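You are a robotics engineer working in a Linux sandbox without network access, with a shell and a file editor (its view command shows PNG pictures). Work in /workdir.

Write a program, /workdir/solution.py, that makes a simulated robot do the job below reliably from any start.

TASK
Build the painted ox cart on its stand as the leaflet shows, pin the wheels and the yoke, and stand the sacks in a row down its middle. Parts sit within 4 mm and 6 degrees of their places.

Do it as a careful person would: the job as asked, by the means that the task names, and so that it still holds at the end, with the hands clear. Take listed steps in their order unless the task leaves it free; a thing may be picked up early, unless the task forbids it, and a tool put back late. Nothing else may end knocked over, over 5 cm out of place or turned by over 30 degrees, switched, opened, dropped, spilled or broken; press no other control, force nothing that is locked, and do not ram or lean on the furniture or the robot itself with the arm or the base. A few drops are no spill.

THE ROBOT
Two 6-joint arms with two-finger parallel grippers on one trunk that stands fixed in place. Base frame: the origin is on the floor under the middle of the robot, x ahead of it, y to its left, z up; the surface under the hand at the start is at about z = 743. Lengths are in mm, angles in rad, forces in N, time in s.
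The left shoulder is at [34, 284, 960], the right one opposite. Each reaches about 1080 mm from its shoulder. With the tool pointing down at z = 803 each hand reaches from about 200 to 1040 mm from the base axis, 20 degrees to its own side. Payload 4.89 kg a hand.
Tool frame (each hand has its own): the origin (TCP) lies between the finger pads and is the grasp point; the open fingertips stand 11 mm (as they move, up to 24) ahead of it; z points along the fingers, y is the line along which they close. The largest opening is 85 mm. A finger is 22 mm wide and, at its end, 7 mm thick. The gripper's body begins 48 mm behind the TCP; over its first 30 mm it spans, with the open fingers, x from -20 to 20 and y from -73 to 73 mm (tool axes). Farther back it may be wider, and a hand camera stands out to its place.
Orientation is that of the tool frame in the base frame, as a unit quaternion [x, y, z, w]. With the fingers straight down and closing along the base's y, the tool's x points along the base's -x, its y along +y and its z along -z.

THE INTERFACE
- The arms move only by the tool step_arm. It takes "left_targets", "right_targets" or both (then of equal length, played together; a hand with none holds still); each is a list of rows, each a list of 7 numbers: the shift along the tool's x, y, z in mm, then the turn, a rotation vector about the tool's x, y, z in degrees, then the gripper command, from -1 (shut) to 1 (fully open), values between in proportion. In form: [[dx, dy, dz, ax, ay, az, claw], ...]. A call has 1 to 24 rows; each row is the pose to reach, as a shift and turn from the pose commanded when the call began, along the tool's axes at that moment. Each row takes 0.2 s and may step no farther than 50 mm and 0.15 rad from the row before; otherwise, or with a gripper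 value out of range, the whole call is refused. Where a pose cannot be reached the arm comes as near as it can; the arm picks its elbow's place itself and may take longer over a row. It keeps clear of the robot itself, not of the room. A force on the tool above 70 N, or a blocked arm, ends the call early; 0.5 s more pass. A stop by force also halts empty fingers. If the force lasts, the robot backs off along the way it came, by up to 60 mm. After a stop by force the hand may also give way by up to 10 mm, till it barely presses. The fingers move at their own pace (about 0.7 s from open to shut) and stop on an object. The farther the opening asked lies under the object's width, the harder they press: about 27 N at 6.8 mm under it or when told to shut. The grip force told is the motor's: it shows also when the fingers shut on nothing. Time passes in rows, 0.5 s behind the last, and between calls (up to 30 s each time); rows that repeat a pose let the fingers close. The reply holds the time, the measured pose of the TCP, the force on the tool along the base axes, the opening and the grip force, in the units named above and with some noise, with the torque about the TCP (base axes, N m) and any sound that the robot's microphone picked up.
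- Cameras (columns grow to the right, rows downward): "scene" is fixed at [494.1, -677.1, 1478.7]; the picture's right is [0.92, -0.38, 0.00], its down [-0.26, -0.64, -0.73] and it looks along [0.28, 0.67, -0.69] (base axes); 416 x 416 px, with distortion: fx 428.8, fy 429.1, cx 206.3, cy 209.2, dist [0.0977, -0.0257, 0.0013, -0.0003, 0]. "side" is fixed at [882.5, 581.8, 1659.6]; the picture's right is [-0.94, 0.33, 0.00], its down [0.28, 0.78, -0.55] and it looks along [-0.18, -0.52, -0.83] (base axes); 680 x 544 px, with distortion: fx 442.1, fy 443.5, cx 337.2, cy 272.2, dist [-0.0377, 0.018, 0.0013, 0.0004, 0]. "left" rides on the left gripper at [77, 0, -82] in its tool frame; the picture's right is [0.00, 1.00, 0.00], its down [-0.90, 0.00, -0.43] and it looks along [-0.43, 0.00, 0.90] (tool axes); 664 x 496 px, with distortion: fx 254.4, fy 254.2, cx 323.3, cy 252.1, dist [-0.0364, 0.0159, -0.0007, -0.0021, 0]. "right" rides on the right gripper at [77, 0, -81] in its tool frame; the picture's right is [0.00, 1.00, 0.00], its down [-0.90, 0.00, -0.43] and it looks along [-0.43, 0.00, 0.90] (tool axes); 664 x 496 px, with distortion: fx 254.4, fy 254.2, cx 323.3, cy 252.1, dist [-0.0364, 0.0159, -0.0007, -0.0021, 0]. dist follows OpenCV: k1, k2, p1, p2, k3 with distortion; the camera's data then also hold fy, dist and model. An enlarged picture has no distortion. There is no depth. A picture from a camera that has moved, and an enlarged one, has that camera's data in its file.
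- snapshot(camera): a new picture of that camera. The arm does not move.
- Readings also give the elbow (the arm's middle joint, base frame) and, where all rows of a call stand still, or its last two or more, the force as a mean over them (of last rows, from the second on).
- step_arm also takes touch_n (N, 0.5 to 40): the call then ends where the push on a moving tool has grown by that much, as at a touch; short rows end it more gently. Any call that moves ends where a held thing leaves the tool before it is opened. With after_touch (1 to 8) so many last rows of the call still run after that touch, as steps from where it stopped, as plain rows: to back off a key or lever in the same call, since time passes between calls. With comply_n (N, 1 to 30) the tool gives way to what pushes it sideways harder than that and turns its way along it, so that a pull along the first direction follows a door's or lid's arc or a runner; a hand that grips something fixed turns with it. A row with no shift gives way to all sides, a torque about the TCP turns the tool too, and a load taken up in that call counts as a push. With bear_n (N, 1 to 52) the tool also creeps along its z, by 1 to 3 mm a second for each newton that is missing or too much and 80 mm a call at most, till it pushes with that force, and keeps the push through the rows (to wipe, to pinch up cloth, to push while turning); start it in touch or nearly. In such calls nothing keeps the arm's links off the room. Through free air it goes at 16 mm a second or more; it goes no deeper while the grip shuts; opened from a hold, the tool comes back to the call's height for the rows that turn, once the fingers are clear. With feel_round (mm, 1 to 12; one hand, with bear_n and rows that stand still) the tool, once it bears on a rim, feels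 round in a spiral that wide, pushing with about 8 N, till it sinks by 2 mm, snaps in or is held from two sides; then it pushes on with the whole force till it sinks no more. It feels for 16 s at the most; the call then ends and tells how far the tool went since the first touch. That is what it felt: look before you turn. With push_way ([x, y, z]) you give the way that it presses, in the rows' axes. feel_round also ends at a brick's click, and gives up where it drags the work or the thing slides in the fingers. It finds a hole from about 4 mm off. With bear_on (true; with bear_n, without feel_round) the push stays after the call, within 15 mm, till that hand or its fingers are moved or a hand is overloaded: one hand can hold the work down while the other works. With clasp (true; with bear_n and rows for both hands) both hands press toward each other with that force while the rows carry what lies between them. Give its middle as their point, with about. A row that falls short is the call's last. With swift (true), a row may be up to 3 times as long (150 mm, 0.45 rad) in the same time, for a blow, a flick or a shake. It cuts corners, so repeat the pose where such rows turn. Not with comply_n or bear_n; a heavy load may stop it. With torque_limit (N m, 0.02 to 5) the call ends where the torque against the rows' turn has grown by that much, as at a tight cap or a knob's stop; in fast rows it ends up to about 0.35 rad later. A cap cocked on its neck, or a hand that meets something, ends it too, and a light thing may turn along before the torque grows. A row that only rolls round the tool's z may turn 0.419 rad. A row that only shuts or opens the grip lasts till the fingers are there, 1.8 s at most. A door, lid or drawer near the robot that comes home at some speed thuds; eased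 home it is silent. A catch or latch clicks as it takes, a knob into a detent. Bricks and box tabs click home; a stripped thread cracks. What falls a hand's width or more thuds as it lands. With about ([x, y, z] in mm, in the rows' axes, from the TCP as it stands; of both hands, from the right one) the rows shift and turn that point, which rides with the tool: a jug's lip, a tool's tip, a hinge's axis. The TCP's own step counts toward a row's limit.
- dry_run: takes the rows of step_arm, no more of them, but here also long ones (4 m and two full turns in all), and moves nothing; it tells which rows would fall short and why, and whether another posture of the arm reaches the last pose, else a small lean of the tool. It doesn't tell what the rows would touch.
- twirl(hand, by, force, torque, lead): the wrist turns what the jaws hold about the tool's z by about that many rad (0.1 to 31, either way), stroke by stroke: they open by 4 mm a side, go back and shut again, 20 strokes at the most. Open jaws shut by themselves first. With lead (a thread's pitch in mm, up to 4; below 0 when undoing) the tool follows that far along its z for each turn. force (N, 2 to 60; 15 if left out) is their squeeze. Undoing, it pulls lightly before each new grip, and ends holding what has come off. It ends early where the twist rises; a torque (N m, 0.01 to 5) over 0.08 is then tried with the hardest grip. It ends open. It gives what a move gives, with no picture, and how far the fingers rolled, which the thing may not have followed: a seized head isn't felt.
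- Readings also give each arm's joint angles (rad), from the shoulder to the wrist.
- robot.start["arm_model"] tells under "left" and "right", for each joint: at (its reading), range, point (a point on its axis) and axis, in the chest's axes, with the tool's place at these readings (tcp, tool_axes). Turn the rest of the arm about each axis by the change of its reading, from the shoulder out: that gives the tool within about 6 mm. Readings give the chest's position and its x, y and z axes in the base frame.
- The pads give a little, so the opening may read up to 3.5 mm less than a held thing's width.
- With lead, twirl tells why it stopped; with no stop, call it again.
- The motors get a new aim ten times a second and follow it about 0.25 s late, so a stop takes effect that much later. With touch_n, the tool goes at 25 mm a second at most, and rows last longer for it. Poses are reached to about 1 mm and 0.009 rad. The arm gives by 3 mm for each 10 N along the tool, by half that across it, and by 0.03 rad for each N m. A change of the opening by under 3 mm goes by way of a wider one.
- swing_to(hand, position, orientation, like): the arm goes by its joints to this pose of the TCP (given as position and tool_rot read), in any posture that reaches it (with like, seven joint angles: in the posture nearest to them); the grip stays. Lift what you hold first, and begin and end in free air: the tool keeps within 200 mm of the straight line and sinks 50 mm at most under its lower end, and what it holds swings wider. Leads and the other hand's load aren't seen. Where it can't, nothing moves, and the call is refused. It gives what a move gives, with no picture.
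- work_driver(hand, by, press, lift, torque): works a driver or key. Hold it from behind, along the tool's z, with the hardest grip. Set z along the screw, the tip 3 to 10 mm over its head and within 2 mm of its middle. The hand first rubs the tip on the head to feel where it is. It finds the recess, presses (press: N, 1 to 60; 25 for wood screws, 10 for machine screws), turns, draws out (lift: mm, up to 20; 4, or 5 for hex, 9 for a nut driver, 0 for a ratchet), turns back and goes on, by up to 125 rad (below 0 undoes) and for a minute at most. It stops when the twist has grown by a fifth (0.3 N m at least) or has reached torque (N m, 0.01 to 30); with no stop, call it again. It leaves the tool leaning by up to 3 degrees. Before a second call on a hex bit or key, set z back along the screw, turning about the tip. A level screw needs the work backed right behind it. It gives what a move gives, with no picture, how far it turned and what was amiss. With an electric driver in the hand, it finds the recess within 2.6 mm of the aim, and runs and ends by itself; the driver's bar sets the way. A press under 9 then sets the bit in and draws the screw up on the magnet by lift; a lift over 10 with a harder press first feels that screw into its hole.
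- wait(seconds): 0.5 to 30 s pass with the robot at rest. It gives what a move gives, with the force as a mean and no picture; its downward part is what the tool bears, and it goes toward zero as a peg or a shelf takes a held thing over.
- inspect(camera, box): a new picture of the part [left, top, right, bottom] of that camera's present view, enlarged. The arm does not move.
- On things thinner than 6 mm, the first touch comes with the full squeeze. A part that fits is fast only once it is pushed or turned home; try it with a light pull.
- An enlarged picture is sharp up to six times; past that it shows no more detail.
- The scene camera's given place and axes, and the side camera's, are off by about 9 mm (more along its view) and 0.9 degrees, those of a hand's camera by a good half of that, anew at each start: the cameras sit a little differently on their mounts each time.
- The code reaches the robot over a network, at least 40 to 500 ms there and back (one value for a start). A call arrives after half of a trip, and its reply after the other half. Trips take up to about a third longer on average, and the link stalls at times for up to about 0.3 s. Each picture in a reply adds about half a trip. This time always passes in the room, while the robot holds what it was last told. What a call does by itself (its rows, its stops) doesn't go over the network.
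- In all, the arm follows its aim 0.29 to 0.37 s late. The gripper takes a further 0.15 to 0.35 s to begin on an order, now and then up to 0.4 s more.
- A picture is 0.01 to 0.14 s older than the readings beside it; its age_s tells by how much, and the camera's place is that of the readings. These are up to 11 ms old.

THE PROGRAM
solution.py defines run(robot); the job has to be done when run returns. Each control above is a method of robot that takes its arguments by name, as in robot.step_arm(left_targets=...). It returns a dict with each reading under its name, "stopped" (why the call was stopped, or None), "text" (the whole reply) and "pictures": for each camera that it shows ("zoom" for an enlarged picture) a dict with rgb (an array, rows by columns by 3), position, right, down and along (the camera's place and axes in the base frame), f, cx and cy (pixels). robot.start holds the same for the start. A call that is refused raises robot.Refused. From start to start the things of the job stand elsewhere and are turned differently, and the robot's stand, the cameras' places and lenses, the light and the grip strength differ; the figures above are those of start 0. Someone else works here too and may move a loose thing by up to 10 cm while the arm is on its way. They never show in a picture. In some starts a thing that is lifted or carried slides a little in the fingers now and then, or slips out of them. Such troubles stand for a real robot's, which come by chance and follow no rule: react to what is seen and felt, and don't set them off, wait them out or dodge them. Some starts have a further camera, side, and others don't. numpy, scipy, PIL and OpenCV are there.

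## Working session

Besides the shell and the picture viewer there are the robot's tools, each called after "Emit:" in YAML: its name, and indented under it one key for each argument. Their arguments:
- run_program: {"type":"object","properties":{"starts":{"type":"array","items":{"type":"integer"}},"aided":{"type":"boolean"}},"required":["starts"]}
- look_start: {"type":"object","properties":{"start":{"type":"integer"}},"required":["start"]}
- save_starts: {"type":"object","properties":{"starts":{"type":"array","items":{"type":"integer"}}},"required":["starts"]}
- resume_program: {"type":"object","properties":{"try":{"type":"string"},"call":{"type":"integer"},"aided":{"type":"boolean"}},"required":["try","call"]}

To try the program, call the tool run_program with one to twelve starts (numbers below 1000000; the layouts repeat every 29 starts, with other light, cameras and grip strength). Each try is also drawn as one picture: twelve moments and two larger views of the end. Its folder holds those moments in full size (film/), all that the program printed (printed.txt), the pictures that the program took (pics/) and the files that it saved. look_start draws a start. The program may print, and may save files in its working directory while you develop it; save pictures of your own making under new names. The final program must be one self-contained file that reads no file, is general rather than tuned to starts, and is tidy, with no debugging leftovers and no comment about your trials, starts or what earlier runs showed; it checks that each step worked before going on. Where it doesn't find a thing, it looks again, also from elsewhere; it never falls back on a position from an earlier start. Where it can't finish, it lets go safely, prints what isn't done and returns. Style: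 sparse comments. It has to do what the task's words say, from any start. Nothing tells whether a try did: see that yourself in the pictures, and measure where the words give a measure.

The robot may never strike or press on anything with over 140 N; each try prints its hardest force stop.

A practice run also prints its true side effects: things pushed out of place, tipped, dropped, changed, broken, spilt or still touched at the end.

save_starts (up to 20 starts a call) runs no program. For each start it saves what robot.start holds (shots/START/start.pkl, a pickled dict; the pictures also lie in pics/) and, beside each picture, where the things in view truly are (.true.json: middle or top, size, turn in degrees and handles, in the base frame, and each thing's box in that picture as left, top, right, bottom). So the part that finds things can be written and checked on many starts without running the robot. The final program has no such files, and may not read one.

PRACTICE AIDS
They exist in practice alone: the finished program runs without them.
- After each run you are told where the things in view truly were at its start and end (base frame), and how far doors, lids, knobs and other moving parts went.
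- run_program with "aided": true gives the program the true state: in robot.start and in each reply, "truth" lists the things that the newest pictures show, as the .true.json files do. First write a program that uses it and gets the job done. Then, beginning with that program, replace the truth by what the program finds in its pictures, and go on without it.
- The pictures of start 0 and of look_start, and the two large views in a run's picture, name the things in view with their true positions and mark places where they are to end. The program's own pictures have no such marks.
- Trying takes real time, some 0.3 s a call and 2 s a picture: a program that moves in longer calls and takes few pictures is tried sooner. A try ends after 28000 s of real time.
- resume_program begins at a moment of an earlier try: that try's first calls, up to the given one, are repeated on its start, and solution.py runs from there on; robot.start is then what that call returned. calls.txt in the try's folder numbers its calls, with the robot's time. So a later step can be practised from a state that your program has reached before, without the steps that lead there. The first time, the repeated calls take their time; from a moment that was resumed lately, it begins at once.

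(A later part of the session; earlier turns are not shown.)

```bash
cd /workdir; cat src/a_head.py src/d_parts.py
```

```text
"""Builds the painted ox cart: stakes, gates and sides, wheels, pins, yoke and sacks."""
import collections
import copy
import functools
import itertools

import cv2
import numpy as np
from scipy import ndimage
from scipy.spatial import distance
from scipy.spatial.transform import Rotation

HANDS = ('left', 'right')
UP = np.array([0.0, 0.0, 1.0])


# ---------------------------------------------------------------- poses (4 x 4, mm)

def pose(p=(0, 0, 0), R=None):
    T = np.eye(4)
    T[:3, 3] = p
    if R is not None:
        T[:3, :3] = R
    return T


def shift(x=0.0, y=0.0, z=0.0):
    return pose((x, y, z))


def turn(axis, degrees):
    i, j = {'x': (1, 2), 'y': (2, 0), 'z': (0, 1)}[axis]
    c, s = np.cos(np.radians(degrees)), np.sin(np.radians(degrees))
    T = np.eye(4)
    T[i, i], T[i, j], T[j, i], T[j, j] = c, -s, s, c
    return T


def inv(T):
    return pose(-T[:3, :3].T @ T[:3, 3], T[:3, :3].T)


def apply(T, P):
    return np.asarray(P, float) @ T[:3, :3].T + T[:3, 3]


def twist(v):
    """Pose from a shift in mm and a rotation vector in degrees."""
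    return pose(v[:3], Rotation.from_rotvec(v[3:], degrees=True).as_matrix())


def untwist(T):
    return np.r_[T[:3, 3], Rotation.from_matrix(T[:3, :3]).as_rotvec(degrees=True)]


def apart(A, B):
    """Distance in mm and angle in degrees between two poses."""
    v = untwist(inv(A) @ B)
    return np.linalg.norm(v[:3]), np.linalg.norm(v[3:])


def moved(T, d):
    return pose(d) @ T


def unit(v):
    return v / np.maximum(np.linalg.norm(v, axis=-1, keepdims=True), 1e-12)


def angle(a, b):
    return np.degrees(np.arccos(np.clip(unit(a) @ unit(b), -1, 1)))


def heading(T):
    return np.degrees(np.arctan2(T[1, 0], T[0, 0]))


def by_cost(option):
    return option[0]


def by_gain(option):
    return -option[0]


VERBOSE = False  #dev
# ---------------------------------------------------------------- the parts
# The cart's frame lies on the middle of the bed, with x away from the tongue. A part's z is the way
# in which it comes out of its place on the cart.

TABLE, BED_HEIGHT, RACK_HEIGHT, PLATE_HEIGHT = 743.0, 120.0, 32.0, 14.0
AXLE_Z, WHEEL_Y, PIN_Y, YOKE_X, TONGUE_Z = -35.0, 62.5, 96.0, -180.0, -22.0
NEAR, FAR, WIDE = 490.0, 1100.0, 760.0
UPRIGHT, CAMERA_BODY = turn('x', 90), np.array([83.0, 0, -98])
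SAME = np.eye(4)
QUARTER_TURNS = Rotation.create_group('O').as_matrix()


def turns(n):
    return [turn('z', 360 * k / n) for k in range(n)]


def block(x0, x1, y0, y1, z0, z1, T=SAME, round_=False):
    middle = T @ shift((x0 + x1) / 2, (y0 + y1) / 2, (z0 + z1) / 2)
    return middle, np.array([x1 - x0, y1 - y0, z1 - z0]) / 2, round_


TABLE_BLOCK = block(480, 1300, -1500, 1500, TABLE - 60, TABLE)


def drum(r, z0, z1, T=SAME):
    return block(-r, r, -r, r, z0, z1, T, True)


def fill(blocks, gap, inset=0.0):
    """A grid of points through the blocks."""
    points = []
    for T, half, round_ in blocks:
        half = np.maximum(half - inset, 0)
        P = np.array(list(itertools.product(*(np.linspace(-h, h, int(np.ceil(2 * h / gap)) + 1) for h in half))))
        if round_:
            P[:, :2] *= np.minimum(1, half[0] / np.maximum(np.hypot(P[:, :1], P[:, 1:2]), 1e-6))
        points.append(apply(T, P))
    return np.concatenate(points)


def spread_out(P, count):
    """Indices of so many of the points, as far apart as can be."""
    chosen, gaps = [], np.linalg.norm(P - P.mean(0), axis=1) + 1e4
    for _ in range(count):
        chosen.append(gaps.argmax())
        gaps = np.minimum(gaps, np.linalg.norm(P - P[chosen[-1]], axis=1))
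    return chosen


def depth_in(blocks, P):
    """Signed distance of each point from the blocks, below zero inside."""
    poses, half, round_ = (np.array(k) for k in zip(*blocks))
    return signed_distance(poses, half, round_, P).min(0)


def signed_distance(poses, half, round_, P):
    local = np.abs((P[None] - poses[:, None, :3, 3]) @ poses[:, :3, :3])
    local[round_, :, 0] = np.hypot(local[round_, :, 0], local[round_, :, 1])
    local[round_, :, 1] = -1e3
    d = local - half[:, None]
    out = np.maximum(d, 0)
    return np.sqrt((out * out).sum(2)) + np.minimum(d.max(2), 0)


def finger_reach(width):
    """How far the fingertips stand ahead of the TCP."""
    return np.sqrt(57.5 ** 2 - (width / 2 - 5.7) ** 2) - 33


class Grasp:
    """The tool in a part's frame: it closes along y on the frame's origin, which lies depth behind the fingertips.

    span is what the open fingers have to clear. Where that is more than the width, the part turns as
    they close: settled is then the tool's pose afterwards, and the hold is too unsure for mounting.
    """

    def __init__(self, frame, tilt, width, depth, across=0.0, cost=0.0, span=0.0):
        self.T = self.settled = frame @ turn('y', 180 + tilt) @ shift(across, 0, depth - finger_reach(width))
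        self.frame, self.width, self.span, self.cost, self.mounts = frame, width, max(span, width), cost, span <= width


def both_ways(values):
    return sorted({side * value for value in values for side in (1, -1)})


def top_grasps(frame, width, depth, tilts, cost=0.0):
    return [Grasp(frame, tilt, width, depth, 0, cost + abs(tilt) / 30) for tilt in both_ways(tilts)]


def floor_grasps(frame, width, room, tilts, cost=0.0, span=0.0, best=0.0):
    """Grasps whose fingers end room below the frame's origin."""
    grasps = []
    for tilt in tilts:
        s, c = np.sin(np.radians(abs(tilt))), np.cos(np.radians(tilt))
        edge = min(11.0, room / max(2 * s, 1e-6))
        grasps.append(Grasp(frame, tilt, width, (room - edge * s) / c, np.sign(tilt) * (11 - edge),
                            cost + abs(tilt - best) / 30, span))
    return grasps


def low_grasps(frame, width, room, leans, cost=0.0, span=0.0):
    """Grasps on a lying part, leaning toward its top."""
    return [grasp for side in (1, -1) for grasp in floor_grasps(
        frame @ turn('y', 90 * side), width, room, [-side * lean for lean in leans], cost, span, -45 * side)]


class Kind:
    """What is known of a kind of thing.

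    rests are its poses on a flat support, same the turns that leave it as it is, feet the points that go
    in first, travel how far they slide in, and drops how far above its place it may be let go. painted
    are the blocks that bear its colour, coats the shares of colours on them, waists further frames
    and widths at which it can be pinched, and clarity how well its edges show.
    """

    def __init__(self, name, colour, mesh, blocks, rests, painted=None, same=(SAME,), grasps=(),
                 travel=0.0, feet=((0, 0, 0),), drops=(0,), coats=None, waists=(), clarity=1.0):
        self.name, self.colour, self.mesh, self.blocks, self.clarity = name, colour, mesh, blocks, clarity
        self.rests, self.same, self.travel, self.feet, self.drops = rests, same, travel, np.array(feet, float), drops
        self.grasps = sorted((grasp for grasp in grasps if depth_in(blocks, apply(grasp.T, [CAMERA_BODY]))[0] > 36),
                             key=lambda grasp: grasp.cost)
        self.waists = [*{id(g.frame): (g.frame, g.width) for g in grasps if g.mounts}.values(), *waists]
        self.radius = np.linalg.norm(mesh.tris - mesh.middle, axis=2).max()
        self.round = len(same) > 4
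        self.corners = fill([block(*np.c_[mesh.low, mesh.high].ravel())], 1e4)
        painted = painted or blocks
        self.coats = [(palette(shares), under or painted) for shares, under in coats or [({colour: 1}, None)]]
        self.size = size = np.prod(painted[0][1]) ** (1 / 3)
        chance = np.random.default_rng(0)
        self.body = chance.permutation(fill(painted, size / 2, 1.5))[:60]
        margin = 4 + size / 10
        around = fill(painted, size / 2, -margin)
        self.around = chance.permutation(around[depth_in(painted, around) > 0.9 * margin])[:60]
        self.centre = painted[0][0][:3, 3]

    def apart(self, A, B):
        """Distance in mm and angle in degrees between two poses, but for turns that make no difference."""
        turned = angle(A[:3, 2], B[:3, 2]) if self.round else min(apart(A @ S, B)[1] for S in self.same)
        return np.linalg.norm(apply(A, self.centre) - apply(B, self.centre)), turned

    def squared(self, T):
        """The same pose, with a round part's y level."""
        if not self.round or abs(T[2, 2]) > 0.995:
            return T
        y = unit(np.cross(T[:3, 2], UP))
        return pose(T[:3, 3], np.c_[np.cross(y, T[:3, 2]), y, T[:3, 2]])

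    def twins(self):
        """Turns after which the part fills much the same room, and so may be mistaken for itself."""
        extent, twins = self.mesh.high - self.mesh.low, [SAME]
        for R, pivot in itertools.product(QUARTER_TURNS, (self.mesh.middle, self.centre)):
            T = pose(pivot) @ pose(R=R) @ pose(-pivot)
            if np.abs(np.abs(R) @ extent - extent).max() < extent.max() / 4:
                if all(np.any(np.greater(self.apart(T, other), (4, 45))) for other in twins):
                    twins.append(T)
        return twins[1:]

    def skin(self):
        """Points spread evenly over the surface, their normals and which of the coats is there."""
        P = np.random.default_rng(0).uniform(self.mesh.low - 1, self.mesh.high + 1, (60000, 3))
        depth = lambda P: np.array([depth_in(under, P) for _, under in self.coats])
        P = P[np.abs(depth(P).min(0) - 0.2) < 0.2]
        N = unit(np.stack([depth(P + d).min(0) - depth(P - d).min(0) for d in 0.1 * np.eye(3)], 1))
        chosen = spread_out(np.c_[P, N * self.radius / 4], 160)
        return np.float32(P[chosen]), np.float32(N[chosen]), depth(P[chosen]).argmin(0)

    def balls(self):
        balls = []
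        for b in self.blocks:
            thin = max(b[1].min(), 2.0)
            P = np.unique(fill([b], max(1.6 * thin, 9), thin).round(2), axis=0)
            balls.append(np.c_[P, np.full(len(P), 1.15 * thin)])
        return np.concatenate(balls)


def stand_kind():
    mesh = Mesh().box(-83, 83, -61, 61, -22, 0, ORANGE).box(-200, -83, -9, 9, -40, -22, ORANGE)
    for x, y in itertools.product((-70, 70), (-48, 48)):
        mesh.hole(rect(x - 6.3, x + 6.3, y - 6.3, y + 6.3), 0)
    for x in (YOKE_X - 12, YOKE_X + 12):
        mesh.box(x - 2.25, x + 2.25, -9, 9, -22, -17.5, PLAIN)
    mesh.hole(circle(2.65, 12, YOKE_X), TONGUE_Z).box(-12, 12, -61, 61, -48, -22, GREEN)
    for side in (1, -1):
        mesh.lathe([(6, 61), (6, 106), (4, 109)], PLAIN, shift(z=AXLE_Z) @ turn('x', -90 * side))
        mesh.hole(circle(2.5, 12, 0, side * PIN_Y), AXLE_Z + 5.75)
    mesh.box(-195, 90, -105, 105, -120, -106, PLAIN)
    mesh.box(-20, 20, -20, 20, -106, -48, PLAIN, plain=True).box(-146, -134, -6, 6, -106, -40, PLAIN, plain=True)
    painted = [block(-83, 83, -61, 61, -22, 0), block(-200, -83, -9, 9, -40, -22)]
    blocks = painted + [block(-195, 90, -105, 105, -120, -106), block(-12, 12, -61, 61, -48, -22),
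                        drum(6, -109, 109, shift(z=AXLE_Z) @ UPRIGHT), block(-194, -166, -9, 9, -22, -17.5),
                        block(-20, 20, -20, 20, -106, -48), block(-146, -134, -6, 6, -106, -40)]
    grasps = [Grasp(shift(-150, 0, -30) @ T, tilt, 18, 8, 0, abs(tilt) / 30, 22) for T in turns(2) for tilt in (0, 25, -25)]
    return Kind('stand', ORANGE, mesh, blocks, [shift(z=BED_HEIGHT)], painted, grasps=grasps,
                coats=[({ORANGE: 0.5, MAROON: 0.5, GREEN: 0.08, GREY: 0.1}, None)])


def rack_kind():
    mesh = Mesh().box(-25, 225, -95, 95, -RACK_HEIGHT, 0, TAN)
    return Kind('rack', TAN, mesh, [block(-25, 225, -95, 95, -RACK_HEIGHT, 0)], [shift(z=RACK_HEIGHT)])


def table_kind():
    return Kind('table', GREY, Mesh().box(0, 700, -630, 630, -30, 0, PLAIN), [block(0, 700, -630, 630, -30, 0)], [SAME])


def leaflet_kind():
    lean = turn('y', 28.7)
    sheet, prop = (block(0, thick, -210, 210, 0, 320, lean) for thick in (4, 170))
    kind = Kind('leaflet', PAPER, Mesh().box(0, 2, -210, 210, 0, 320, PAPER, lean), [prop], [SAME], [sheet],
                coats=[({PAPER: 0.7, MAROON: 0.15, RED: 0.15, ORANGE: 0.05, GREEN: 0.1, YELLOW: 0.1, BLUE: 0.05}, None)])
    rim = lambda d: apply(lean, [(0, y, z) for y in np.linspace(-210 - d, 210 + d, 15) for z in np.linspace(-d, 200, 9)
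                                 if z == -d or abs(y) > 209 + d])
    kind.body, kind.around = rim(-8), rim(10)
    return kind


def stake_kind():
    """The grooves face along x and y."""
    s, w, d = 9.95, 3.6, 5.2
    ring = np.array([(-s, -s), (s, -s), (s, -w), (d, -w), (d, w), (s, w), (s, s), (w, s), (w, d), (-w, d), (-w, s), (-s, s)])
    mesh = Mesh().prism(ring, 0, 70, YELLOW)
    mesh.loft([(rect(-h, h, -h, h), z) for h, z in ((4.2, -17.3), (6, -14.8), (6, 0))], PLAIN)
    blocks = [block(-10, 10, -10, 10, 0, 70), block(-6, 6, -6, 6, -17.3, 0)]
    rests = [shift(z=10) @ turn('y', 90) @ T for T in turns(4)] + [shift(z=70) @ turn('y', 180)]
    grasps = []
    for T in turns(4):
        grasps += top_grasps(shift(z=56) @ T, 20, 15, (0, 15, 30, 45))
        for z, leans, cost in ((55, (0, 30, 45, 60), 3), (35, (-45, -20, 0, 25, 50), 4), (14, (-50, -25, 0), 4)):
            grasps += low_grasps(shift(z=z) @ T, 20, 8.5, leans, cost)
    return Kind('stake', YELLOW, mesh, blocks, rests, blocks[:1], grasps=grasps, travel=17.3, feet=[(0, 0, -17.3)],
                waists=[(shift(z=z) @ T, width) for z, width in ((66, 20), (4, 20), (-11, 12)) for T in turns(4)[:2]],
                coats=[({YELLOW: 1, BRASS: 0.3}, None), ({MAROON: 0.5, TAN: 0.4, ORANGE: 0.2}, blocks[1:])])


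def panel_kind(name, colour, half, low, high, pattern):
    x = np.linspace(1, -1, 13)
    ring = np.r_[[(-half, 3), (2 - half, 0), (half - 2, 0), (half, 3)], np.c_[x * half, high - (high - low) * x * x]]
    mesh, inset = Mesh().prism(ring, -2.95, 2.95, colour, UPRIGHT), 0.055 * high
    for T in turns(2):
        mesh.mark(np.roll(rect(inset - half, half - inset, inset, low), 1, 0), 2.95, LINE, T @ UPRIGHT)
        mesh.mark([(half / 2, high - inset), (-half / 2, high - inset)], 2.95, LINE, T @ UPRIGHT)
    blocks = [block(-half, half, -3, 3, 0, low), block(-0.7 * half, 0.7 * half, -3, 3, low, high)]
    top = lambda x: high - (high - low) * (x / half) ** 2
    grasps = top_grasps(shift(z=high - 13), 6, 14, (0, 15, 30))
    for side in (1, -1):
        grasps += [Grasp(shift(-side * aside, 0, high - 11), side * tilt, 6, 12, 0, tilt / 30) for tilt, aside in ((45, 11), (54, 19))]
        for x, z, way in ((half / 2, top(half / 2) - 9, 10), (half - 18, low - 10, 50), (half - 9, low / 2, 90),
                          (half - 12, 12, 135), (half / 3, 9, 180)):
            grasps += top_grasps(shift(side * x, 0, z) @ turn('y', side * way), 6, 9, (0, 30), 4)
    for x, T in itertools.product(both_ways((0, 15, 28)), turns(2)):
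        width = top(max(abs(x) - 11, 0))
        grasps += floor_grasps(shift(x, 0, width / 2) @ turn('x', 90) @ T, width, 2, both_ways((0, 20, 40)), 4 + abs(x) / 40)
    return Kind(name, colour, mesh, blocks, [shift(z=3) @ turn('x', -90)], same=turns(2), grasps=grasps, travel=70,
                feet=[(half - 3, 0, 0), (3 - half, 0, 0)], coats=[({colour: 0.8, YELLOW: 0.45, BRASS: 0.15, GREY: 0.1, **pattern}, None)])


def wheel_kind():
    """It is held by its hub, since there is no room for a finger between the wheel and the cart."""
    mesh = Mesh().lathe([(64.9, 0), (64.9, 9.6)], PLAIN, n=48).lathe([(14, 9.6), (14, 24)], BLUE)
    mesh.hole(circle(6.5, 20), 24).hole(circle(6.5, 20), 0, turn('x', 180))
    tyre = circle(64.1, 48)[np.arange(48, -1, -1) % 48]
    mesh.mark(tyre, 9.6, RED).mark(tyre, 0, RED, turn('x', 180))
    blocks = [drum(65, 0, 10), drum(14, 10, 24)]
    grasps = []
    for tilt in both_ways((0, 20, 35, 50)):
        s, c = np.sin(np.radians(abs(tilt))), np.cos(np.radians(tilt))
        edge = 11.0 if tilt == 0 else 6.5 * s + 2
        grasps.append(Grasp(shift(z=18), tilt, 28, (6.5 - edge * s) / c, np.sign(tilt) * (11 - edge), abs(abs(tilt) - 20) / 30))
    rim = lambda z: shift(65, 0, z) @ turn('y', 90) @ turn('z', 90)
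    for T in turns(2):
        grasps += top_grasps(rim(4.8) @ shift(z=-8) @ T, 9.6, 10, (0, 30), 4)
        # A wheel that lies on its hub is scooped up by the rim.
        for slope, depth, span in ((28, 11, 17), (36, 10, 19.5), (45, 9.5, 23)):
            grasps.append(Grasp(rim(9.6) @ turn('x', slope) @ shift(y=-span / 2) @ T, 0, 9.6, depth, 0, 3 + slope / 12, span))
            grasps[-1].settled = Grasp(rim(4.8) @ T, 0, 9.6, depth).T
    return Kind('wheel', PAINTED, mesh, blocks, [SAME, shift(z=24) @ turn('y', 180)], blocks[:1], turns(24), grasps, 109 - WHEEL_Y,
                coats=[({RED: 0.4, BLUE: 0.3, YELLOW: 0.45, BRASS: 0.15, GREY: 0.15, GREEN: 0.15}, [drum(64, 5, 10), blocks[1]]),
                       ({GREY: 0.7}, [drum(65, 0.2, 9.8)]), ({RED: 1}, [drum(64, 0, 5)])])


def pin_kind():
    mesh = Mesh().lathe([(1.1, -26), (2.2, -23), (2.2, 0)], BRASS, n=16).lathe([(6.05, 0), (6.05, 14), (4, 17)], BRASS)
    blocks = [drum(6, 0, 17), drum(2.2, -26, 0)]
    head = shift(z=8)
    grasps = top_grasps(head, 12, 6.5, (0,)) + [Grasp(head, tilt, 12, 5, -3 * np.sign(tilt), abs(tilt) / 30) for tilt in both_ways((15, 30))]
    grasps += low_grasps(head, 12, 5, (-55, -45, -35, -20, 0, 20, 35, 45, 55), 2)
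    for askew, span in ((14, 16), (27, 22), (40, 32)):
        for a in both_ways([askew]):
            grasps += low_grasps(head @ turn('x', a), 12, 5, both_ways((0, 20, 35, 45)), 2 + askew / 8, span)
    for a, width, leans, cost in ((90, 42, (0, 20, 35, 50), 5), (70, 40, (0, 20), 9), (110, 40, (0, 20), 9)):
        grasps += low_grasps(shift(z=-4.5) @ turn('x', a), width, 5, leans, cost, 43)
    return Kind('pin', BRASS, mesh, blocks, [shift(z=6) @ turn('y', 90), shift(z=17) @ turn('y', 180)],
                same=turns(24), grasps=grasps, travel=26, feet=[(0, 0, -26)], drops=(0, 5, 10), waists=[(shift(z=-15), 4.4)])


def yoke_kind():
    a = np.linspace(0, np.pi, 9)
    half = np.r_[[(9.6, 5.2), (9.6, 0)], np.c_[43 - 20 * np.cos(a), 12.7 * np.sin(a)],
                 [(76, 0), (78.5, 14.3), (71.5, 17.6), (46.4, 25.5), (38, 25.1), (9.6, 17)]]
    mesh = Mesh().prism(np.r_[half, half[::-1] * [-1, 1]], -9.05, 9.05, GREEN, UPRIGHT).hole(circle(2.6, 12), 17)
    painted = [block(-78, 78, -9, 9, 10, 18), block(-58, -26, -9, 9, 14, 25), block(26, 58, -9, 9, 14, 25)]
    blocks = [block(-78.5, 78.5, -9, 9, 0, 17.5), block(-64, -18, -9, 9, 17, 25.5), block(18, 64, -9, 9, 17, 25.5)]
    rests = [SAME, shift(z=9) @ turn('x', -90), shift(z=25.5) @ turn('x', 180)]
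    grasps, tilts = [], both_ways((0, 25, 50))
    for x in (-23, 23):
        grasps += top_grasps(shift(x, 0, 12), 18, 9, (0,)) + top_grasps(shift(x, 0, 13), 18, 6, (15, 30))
    for x, z in ((-66, 13), (-43, 19), (-16, 10), (16, 10), (43, 19), (66, 13)):
        grasps += floor_grasps(shift(x, 0, z), 18, 9, tilts, 3 + abs(x) / 30)
        grasps += floor_grasps(shift(x, 0, z) @ turn('x', 180), 18, min(24 - z, 9), tilts, 4 + abs(x) / 30)
    for (x, z, width), T in itertools.product(((-43, 18, 15), (0, 8.7, 17.4), (43, 18, 15)), turns(2)):
        grasps += floor_grasps(shift(x, 0, z) @ turn('x', 90) @ T, width, 7.5, tilts, 4.5)
    return Kind('yoke', GREEN, mesh, blocks, rests, painted, turns(2), grasps, 5.2, [(9.6, 0, 0), (-9.6, 0, 0)])


def sack_kind():
    mesh = Mesh().lathe([(15, 0), (20, 7), (20, 52.5), (18.5, 57.7), (7, 69), (10.5, 82)], JUTE)
    blocks = [drum(20, 0, 58), drum(10.5, 58, 82), drum(15, 58, 63)]
    grasps = top_grasps(shift(z=44), 40, 11, (0, 15, 30)) + low_grasps(shift(z=36), 40, 12, (-45, -20, 0, 15, 30, 45, 60), 3)
    return Kind('sack', JUTE, mesh, blocks, [SAME, shift(z=20) @ turn('y', 90)], [drum(20, 0, 58), drum(8, 58, 82)],
                turns(24), grasps, 70, coats=[({JUTE: 1, RED: 0.05}, None)], waists=[(shift(z=77), 21), (shift(z=12), 40)], clarity=0.8)


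TABLETOP, STAND, RACK, LEAFLET, STAKE, WHEEL, PIN, YOKE, SACK = (make() for make in (
    table_kind, stand_kind, rack_kind, leaflet_kind, stake_kind, wheel_kind, pin_kind, yoke_kind, sack_kind))
GATE = panel_kind('gate', BLUE, 42.45, 55.9, 65.9, {RED: 0.12, ORANGE: 0.06, MAROON: 0.06})
SIDE = panel_kind('side', RED, 64.5, 49.5, 60, {GREEN: 0.04, ORANGE: 0.04})
PIN_HOLES = [(PIN, shift(y=y)) for y in (-22, 22)]


def rack_load(side):
    """What the left (1) or the right (-1) rack holds."""
    return [(GATE, shift(52, 0, -14) @ turn('z', 90)), (SIDE, shift(150, -45 * side, -14)),
            (WHEEL, shift(151.5, 45 * side, 41) @ turn('z', 90 * side) @ turn('y', 90)),
            *((STAKE, shift(0, y, 0) @ turn('z', -90 * side)) for y in (-75, 75))]


def leaflet_steps():
    """The places on the cart, step by step as the leaflet has them."""
    corners = ((-70, -48, 0), (70, -48, 90), (70, 48, 180), (-70, 48, 270))
    return [('stake', STAKE, [shift(x, y) @ turn('z', yaw) for x, y, yaw in corners]),
            ('gate', GATE, [shift(x) @ turn('z', 90) for x in (-70, 70)]),
            ('side', SIDE, [shift(0, y) for y in (-48, 48)]),
            ('wheel', WHEEL, [shift(0, s * WHEEL_Y, AXLE_Z) @ turn('z', 90 * s) @ turn('y', 90) for s in (-1, 1)]),
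            ('wheel pin', PIN, [shift(0, s * PIN_Y, AXLE_Z + 6) for s in (-1, 1)]),
            ('yoke', YOKE, [shift(YOKE_X, 0, TONGUE_Z - 5.2) @ turn('z', 90)]),
            ('yoke pin', PIN, [shift(YOKE_X, 0, TONGUE_Z + 11.8)]),
            ('sack', SACK, [shift(x) for x in (42.5, 0, -42.5)])]
```

```bash
cd /workdir; cat src/e_arm.py
```

```text
# ---------------------------------------------------------------- the arms

UPPER_ARM, FOREARM, WRIST_OFFSET, WRIST, TOOL = 425.0, 392.0, 134.0, 100.0, 242.0
JOINT_LOW = np.array([-2.9, -1.5, 0.3, -1.1, 0.3, -2.98])
JOINT_HIGH = np.array([2.9, 1.9, 2.75, 4.7, 2.68, 2.98])
FLANGE = pose(R=np.array([[-1, 0, 0], [0, 0, -1], [0, -1, 0.0]]))
MIRROR = np.diag([1.0, -1, 1, 1])
OPEN, HEADROOM = 85.0, TABLE + 95
NO_LOAD = np.zeros((0, 4))


def chain(a, b, radius, gap):
    """Balls (x, y, z, radius) along a line."""
    n = int(np.linalg.norm(np.subtract(b, a)) / gap) + 2
    return np.c_[np.linspace(a, b, n), np.full(n, radius)]


def carry(T, balls):
    return np.c_[apply(T, balls[:, :3]), balls[:, 3]]


def linkage(width):
    """Lines (y0, z0, y1, z1, radius, half breadth) of one finger, the pad first."""
    h, tip = width / 2, finger_reach(width)
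    swing = np.arctan2(tip + 33, h - 5.7) - 0.99
    crank = (30.6 + 31.7 * np.cos(swing), -83.5 + 31.7 * np.sin(swing))
    return [(h + 3.7, tip - 3.7, h + 3.7, tip - 35, 3.7, 11), (h + 8.5, tip - 11, h + 8.5, tip - 42, 5, 8),
            (h + 8, tip - 44.5, h + 25.5, tip - 51, 7.5, 16), (13.2, -77.5, h + 7.5, tip - 44.5, 6.5, 19.5),
            (h + 25.5, tip - 51, *crank, 7.5, 15), (*crank, 30.6, -83.5, 8, 15)]


@functools.lru_cache(None)
def hand_balls(width):
    """The hand with its camera, as balls in the tool frame."""
    balls = [chain((0, 0, -112), (0, 0, -250), 44, 25), chain((0, -18, -84), (0, 18, -84), 25, 18),
             chain(CAMERA_BODY - (0, 9, 0), CAMERA_BODY + (0, 9, 0), 27, 20), chain((75, 0, -103), (35, 0, -124), 9, 12),
             chain((-41, 0, -96), (-41, 0, -108), 25, 20)]
    balls += [chain((x, side * (width / 2 + 1.2), finger_reach(width) - 1), (x, side * (width / 2 + 6.5), finger_reach(width) - 1), 1.2, 9)
              for x in (-10, 10) for side in (1, -1)]
    for y0, z0, y1, z1, r, half in linkage(width):
        for side, x in itertools.product((1, -1), (r - half, 0, half - r)):
            balls.append(chain((x, side * y0, z0), (x, side * y1, z1), r, 1.7 * r))
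    return np.concatenate(balls)


@functools.lru_cache(None)
def hand_mesh(width):
    """The hand as it blocks a camera's view."""
    mesh = Mesh().box(-23, 23, -42, 42, -140, -66, PLAIN, plain=True)
    mesh.prism(circle(41, 10), -300, -95, PLAIN, plain=True).box(-58, -30, -17, 17, -120, -83, PLAIN, plain=True)
    mesh.box(-19, 19, -15, 15, -32, -8, PLAIN, NOMINAL_MOUNT, plain=True)
    across = turn('y', 90) @ turn('z', 90)
    for y0, z0, y1, z1, r, half in linkage(width):
        for side in (1, -1):
            a, b = np.array([side * y0, z0]), np.array([side * y1, z1])
            d = unit(b - a) * (r + 0.8)
            e = np.array([-d[1], d[0]])
            mesh.prism(np.array([a - d - e, b + d - e, b + d + e, a - d + e]), -half - 0.8, half + 0.8,
                       PLAIN, across, plain=True)
    return mesh


def gap_between(a, b):
    return (distance.cdist(a[:, :3], b[:, :3]) - a[:, 3:] - b[:, 3]).min()


def lowest(balls):
    return (balls[:, 2] - balls[:, 3]).min()


def padded(balls):
    """An arm's balls, its links thickened by the room that the robot itself keeps round them."""
    return balls + np.outer(np.arange(len(balls)) < Arm.LINK_BALLS, (0, 0, 0, 18))


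class Room:
    """Blocks, and the other arm's balls, to keep clear of."""

    def __init__(self, blocks, balls=None):
        self.poses, self.half, self.round = (np.array(k) for k in zip(*blocks))
        extent = (np.abs(self.poses[:, :3, :3]) @ self.half[..., None])[..., 0]
        self.low, self.high = self.poses[:, :3, 3] - extent, self.poses[:, :3, 3] + extent
        self.balls = balls

    def gaps(self, balls):
        """The gap to each block and, last, to the other arm, in mm and told up to 40."""
        gaps = np.full(len(self.poses) + 1, 40.0)
        reach = balls[:, 3:] + 40
        near = ((balls[:, :3] - reach < self.high[:, None]) & (balls[:, :3] + reach > self.low[:, None])).all(2)
        i, j = np.flatnonzero(near.any(1)), near.any(0)
        if len(i):
            gaps[i] = (signed_distance(self.poses[i], self.half[i], self.round[i], balls[j, :3]) - balls[j, 3]).min(1)
        if self.balls is not None:
            gaps[-1] = gap_between(padded(balls), self.balls) - 12
        return np.minimum(gaps, 40)

    def clearance(self, balls):
        return self.gaps(balls).min()


class Camera:
    def __init__(self):
        self.error, self.offset = np.eye(4), np.eye(4)
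        self.white = np.ones(3, np.float32)


class Mishap(Exception):
    """A step went wrong and has to be begun again."""


class Arm:
    """One arm: its kinematics, its readings and its moves."""

    def __init__(self, robot, name):
        self.robot, self.name = robot, name
        self.flip = np.eye(4) if name == 'left' else MIRROR
        self.side = self.flip[1, 1]
        start = robot.start
        self.base = np.add(start['arm_model'][name]['point'][0], start['chest position']) * [1, self.side, 1]
        self.camera = Camera()
        self.read(start)
        self.opening = self.width
        self.bias, self.bumped, self.hindered = SAME, False, False
        self.held = self.grasp = self.hold = None
        self.troubles = 0

    def read(self, reply):
        get = lambda key: reply[f'{self.name}_{key}']
        self.sensed = pose(get('position'), Rotation.from_quat(get('tool_rot')).as_matrix())
        self.width = float(get('width'))
        self.force = np.array(reply.get(f'{self.name}_mean force', get('force')), float)
        self.stopped = reply['stopped']

    @property
    def at(self):
        return self.camera.offset @ self.sensed

    def play(self, spread=(0.6, 0.6, 0.6, 0.25, 0.25, 0.25)):
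        """An unknown for fit: the hand may be off its readings by about spread."""
        frame = pose(self.sensed[:3, 3])
        return lambda x: setattr(self.camera, 'offset', self.bias @ frame @ twist(x) @ inv(frame)), spread

    def joints(self, T, slack=0.0):
        """Joint angles for this tool pose with the elbow up, or None."""
        T = self.flip @ T @ self.flip
        w = T[:3, 3] - TOOL * T[:3, 2] - self.base
        if np.hypot(w[0], w[1]) < 2 * WRIST_OFFSET:
            return None
        q1 = -np.arctan2(w[1], w[0]) - np.arcsin(WRIST_OFFSET / np.hypot(w[0], w[1]))
        A = turn('z', np.degrees(q1))[:3, :3]
        w, R = A @ w, A @ T[:3, :3]
        q5, phi = np.arccos(np.clip(-R[1, 2], -1, 1)), np.arctan2(-R[0, 2], -R[2, 2])
        M = (turn('y', np.degrees(phi)) @ turn('x', np.degrees(q5)) @ FLANGE)[:3, :3].T @ R
        a, b = w[0] - WRIST * np.cos(phi), w[2] + WRIST * np.sin(phi)
        c = (a * a + b * b - UPPER_ARM ** 2 - FOREARM ** 2) / (2 * UPPER_ARM * FOREARM)
        if abs(c) > 1:
            return None
        q3 = np.arccos(c)
        q2 = np.arctan2(a, b) - np.arctan2(FOREARM * np.sin(q3), UPPER_ARM + FOREARM * c)
        q = np.array([q1, q2, q3, q2 + q3 - phi, q5, -np.arctan2(M[1, 0], M[0, 0])])
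        return q if np.all((q > JOINT_LOW - slack) & (q < JOINT_HIGH + slack)) else None

    def frames(self, q):
        """Shoulder, elbow, first wrist joint and tool, of the arm taken as a left one."""
        q = np.degrees(q)
        shoulder = pose(self.base) @ turn('z', -q[0]) @ turn('y', q[1])
        elbow = shoulder @ shift(z=UPPER_ARM) @ turn('y', q[2])
        wrist = elbow @ shift(z=FOREARM) @ turn('y', -q[3])
        tool = wrist @ shift(WRIST, -WRIST_OFFSET) @ turn('x', q[4]) @ shift(y=-TOOL) @ FLANGE @ turn('z', -q[5])
        return shoulder, elbow, wrist, tool

    def tool(self, q):
        return self.flip @ self.frames(q)[3] @ self.flip

    LINKS = (chain((0, -138, 0), (0, -138, UPPER_ARM), 66, 70),
             chain((0, -7, 0), (0, -7, FOREARM), 54, 45),
             np.concatenate([chain((0, 8, 0), (0, -WRIST_OFFSET, 0), 52, 35),
                             chain((-15, -WRIST_OFFSET, 0), (WRIST, -WRIST_OFFSET, 0), 52, 35)]))
    LINK_BALLS = sum(map(len, LINKS))

    def balls(self, q, width=None, load=None):
        *links, tool = self.frames(q)
        if load is None:
            load = carry(self.held.local, self.held.kind.balls) if self.held else NO_LOAD
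        hand = [hand_balls(round(max(self.width, self.opening) if width is None else width)), load]
        return np.concatenate([carry(self.flip @ T, b) for T, b in zip(links, self.LINKS)]
                              + [carry(self.flip @ tool @ self.flip, np.concatenate(hand))])

    LINK_MESHES = (Mesh().prism(circle(64, 8), -60, UPPER_ARM + 60, PLAIN, plain=True),
                   Mesh().prism(circle(50, 8), -50, FOREARM + 45, PLAIN, plain=True),
                   Mesh().box(-48, WRIST, -46, 46, -46, 46, PLAIN, plain=True))

    def solids(self):
        offsets = (-138, -7, -WRIST_OFFSET)
        return [(hand_mesh(round(self.width)), self.at)] + [
            (mesh, self.flip @ T @ shift(y=y) @ self.flip) for mesh, T, y in zip(self.LINK_MESHES, self.frames(self.q), offsets)]

    @property
    def q(self):
        return self.joints(self.at, slack=1.0)

    def run(self, poses, **options):
        """Runs through tool poses, each a row; true if it ended at a touch."""
        claw = float(np.clip(2 * self.opening / OPEN - 1, -1, 1))
        origin = self.at
        for i in range(0, len(poses), 24):
            rows = [[*map(float, untwist(inv(origin) @ T)), claw] for T in poses[i:i + 24]]
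            reply = self.robot.step_arm(**{self.name + '_targets': rows}, **options)
            self.read(reply)
            if self.stopped:
                if 'as much as was asked' not in self.stopped:
                    self.bumped = 'left the tool' not in self.stopped
                    raise Mishap(f'{self.name} arm: {self.stopped}')
                break
            origin = poses[i:i + 24][-1]
            if 'would meet' in reply['text'] and apart(self.at, origin)[0] > 3:
                self.hindered = True
                raise Mishap(f'the {self.name} arm is hindered')
        return bool(self.stopped)

    def line(self, goal, step=8.0, **options):
        """A straight, exact move; with touch_n it ends at a touch."""
        if 'bear_n' not in options:
            options.setdefault('comply_n', 30)
        start = self.at
        v = untwist(inv(start) @ goal)
        n = int(max(np.linalg.norm(v[:3]) / step, np.linalg.norm(v[3:]) / min(step, 5))) + 1
        return self.run([start @ twist(v * (i + 1) / n) for i in range(n)], **options)

    def settle(self, goal, point, within=0.3, tries=3):
        """Shifts the tool till a point that rides with it is where goal has it."""
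        for _ in range(tries):
            miss = apply(goal, point) - apply(self.at, point)
            if np.linalg.norm(miss) < within:
                break
            self.line(moved(self.at, miss))

    def grip(self, opening):
        self.opening = opening
        self.run([self.at] * 2)

    def take_up(self, part, grasp, grip):
        """Enters the part as held by a hand that was to be at grip; the fingers have set it square between them."""
        slid = untwist(inv(self.at) @ grip) * (1, 0, 1, 0, 1, 0)
        part.local, part.parent = twist(slid) @ inv(grasp.settled), self
        self.held, self.grasp, self.hold, self.troubles = part, grasp, part.local, 0

    def present_grasp(self):
        grasp = copy.copy(self.grasp)
        grasp.settled = inv(self.held.local)
        return grasp

    def between(self, qa, qb, step, bend):
        """Joint angles from qa to qb, so close that the tool steps no more than step mm and bend degrees."""
        n = 1
        while True:
            qs = np.linspace(qa, qb, n + 1)
            tools = [self.tool(q) for q in qs]
            worst = max(max(np.divide(apart(a, b), (step, bend))) for a, b in zip(tools, tools[1:]))
            if worst <= 1:
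                return list(qs[1:])
            n = int(n * worst) + 1

    def raised(self, T, lift):
        """The pose lifted, and drawn toward the shoulder as far as its reach needs."""
        inward = unit((self.base * [1, self.side, 1] - T[:3, 3]) * [1, 1, 0])
        options = [moved(T, lift * (UP + k * inward)) for k in (0, 0.25, 0.5, 1)]
        return next((T for T in options if self.joints(T) is not None), options[-1])

    def route(self, room, goal):
        """Joint angles of a clear way to goal, or None."""
        qa, qb = self.q, self.joints(goal)
        if qa is None or qb is None:
            return None
        ends = [(self.tool(q), room.gaps(self.balls(q)), lowest(self.balls(q))) for q in (qa, qb)]
        if ends[1][1].min() < -1 or ends[1][1][-1] < 5:
            return None

        def clear(stops, margin=14.0, headroom=HEADROOM):
            if any(q is None for q in stops):
                return False
            for q in (q for a, b in zip(stops, stops[1:]) for q in self.between(a, b, 16, 5)):
                p, balls = self.tool(q)[:3, 3], self.balls(q)
                need = np.min([gaps - 1.5 + 0.1 * np.linalg.norm(p - E[:3, 3]) for E, gaps, _ in ends], 0)
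                floor = min([headroom] + [z - 10 + 0.5 * np.linalg.norm((p - E[:3, 3])[:2]) for E, _, z in ends])
                if lowest(balls) < floor or np.any(room.gaps(balls) < np.minimum(need, margin)):
                    return False
            return True

        def exits(q, T, gaps, low):
            """Ways from one end of the route into the open: straight up or, from under something, aside first."""
            ways = [[q]] + [[q, self.joints(self.raised(T, lift), 0.05)] for lift in (40, 90, 150, 230)]
            ways = list(itertools.takewhile(clear, ways))
            for margin, far, slope, yaw in itertools.product((14, 5), (40, 80, 140), (0.6, 0), turns(8)):
                if len(ways) > 3:
                    break
                aside = moved(T, far * (yaw[:3, 0] + slope * UP))
                way = [q, self.joints(aside, 0.05), self.joints(self.raised(aside, 130), 0.05)]
                if clear(way, margin, low - 3):
                    ways.append(way)
            return ways

        if clear([qa, qb]):
            return [qa, qb]
        pairs = itertools.product(*(enumerate(exits(q, *end)) for q, end in zip((qa, qb), ends)))
        pairs = [(a, b[::-1]) for _, a, b in sorted(((i + j, a, b) for (i, a), (j, b) in pairs), key=by_cost)]
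        chance = np.random.default_rng(0)
        middles = np.clip((qa + qb) / 2 + chance.normal((-0.1, -0.25, 0, 0, 0, 0), 0.25, (150, 6)), JOINT_LOW, JOINT_HIGH)
        middles = sorted(middles, key=lambda q: sum(apart(self.tool(q), T)[0] for T, *_ in ends))
        detours = [(pairs[chance.integers(len(pairs))], [middle]) for middle in middles]
        for (a, b), via in [(pair, []) for pair in pairs] + detours:
            if clear([a[-1], *via, b[0]]):
                return a + via + b
        return None

    def follow(self, stops):
        self.camera.offset = self.bias
        step = 24 if self.held else 36
        qs = [q for a, b in zip(stops, stops[1:]) for q in self.between(a, b, step, 6.5)]
        if len(qs) > 1:
            qs = [(stops[0] + qs[0]) / 2] + qs
        before = ([stops[0]] + qs)[-2]
        qs[-1:] = [before + (qs[-1] - before) * k for k in (0.6, 0.85, 0.95, 1.0)]
        return self.run([self.tool(q) for q in qs])
```

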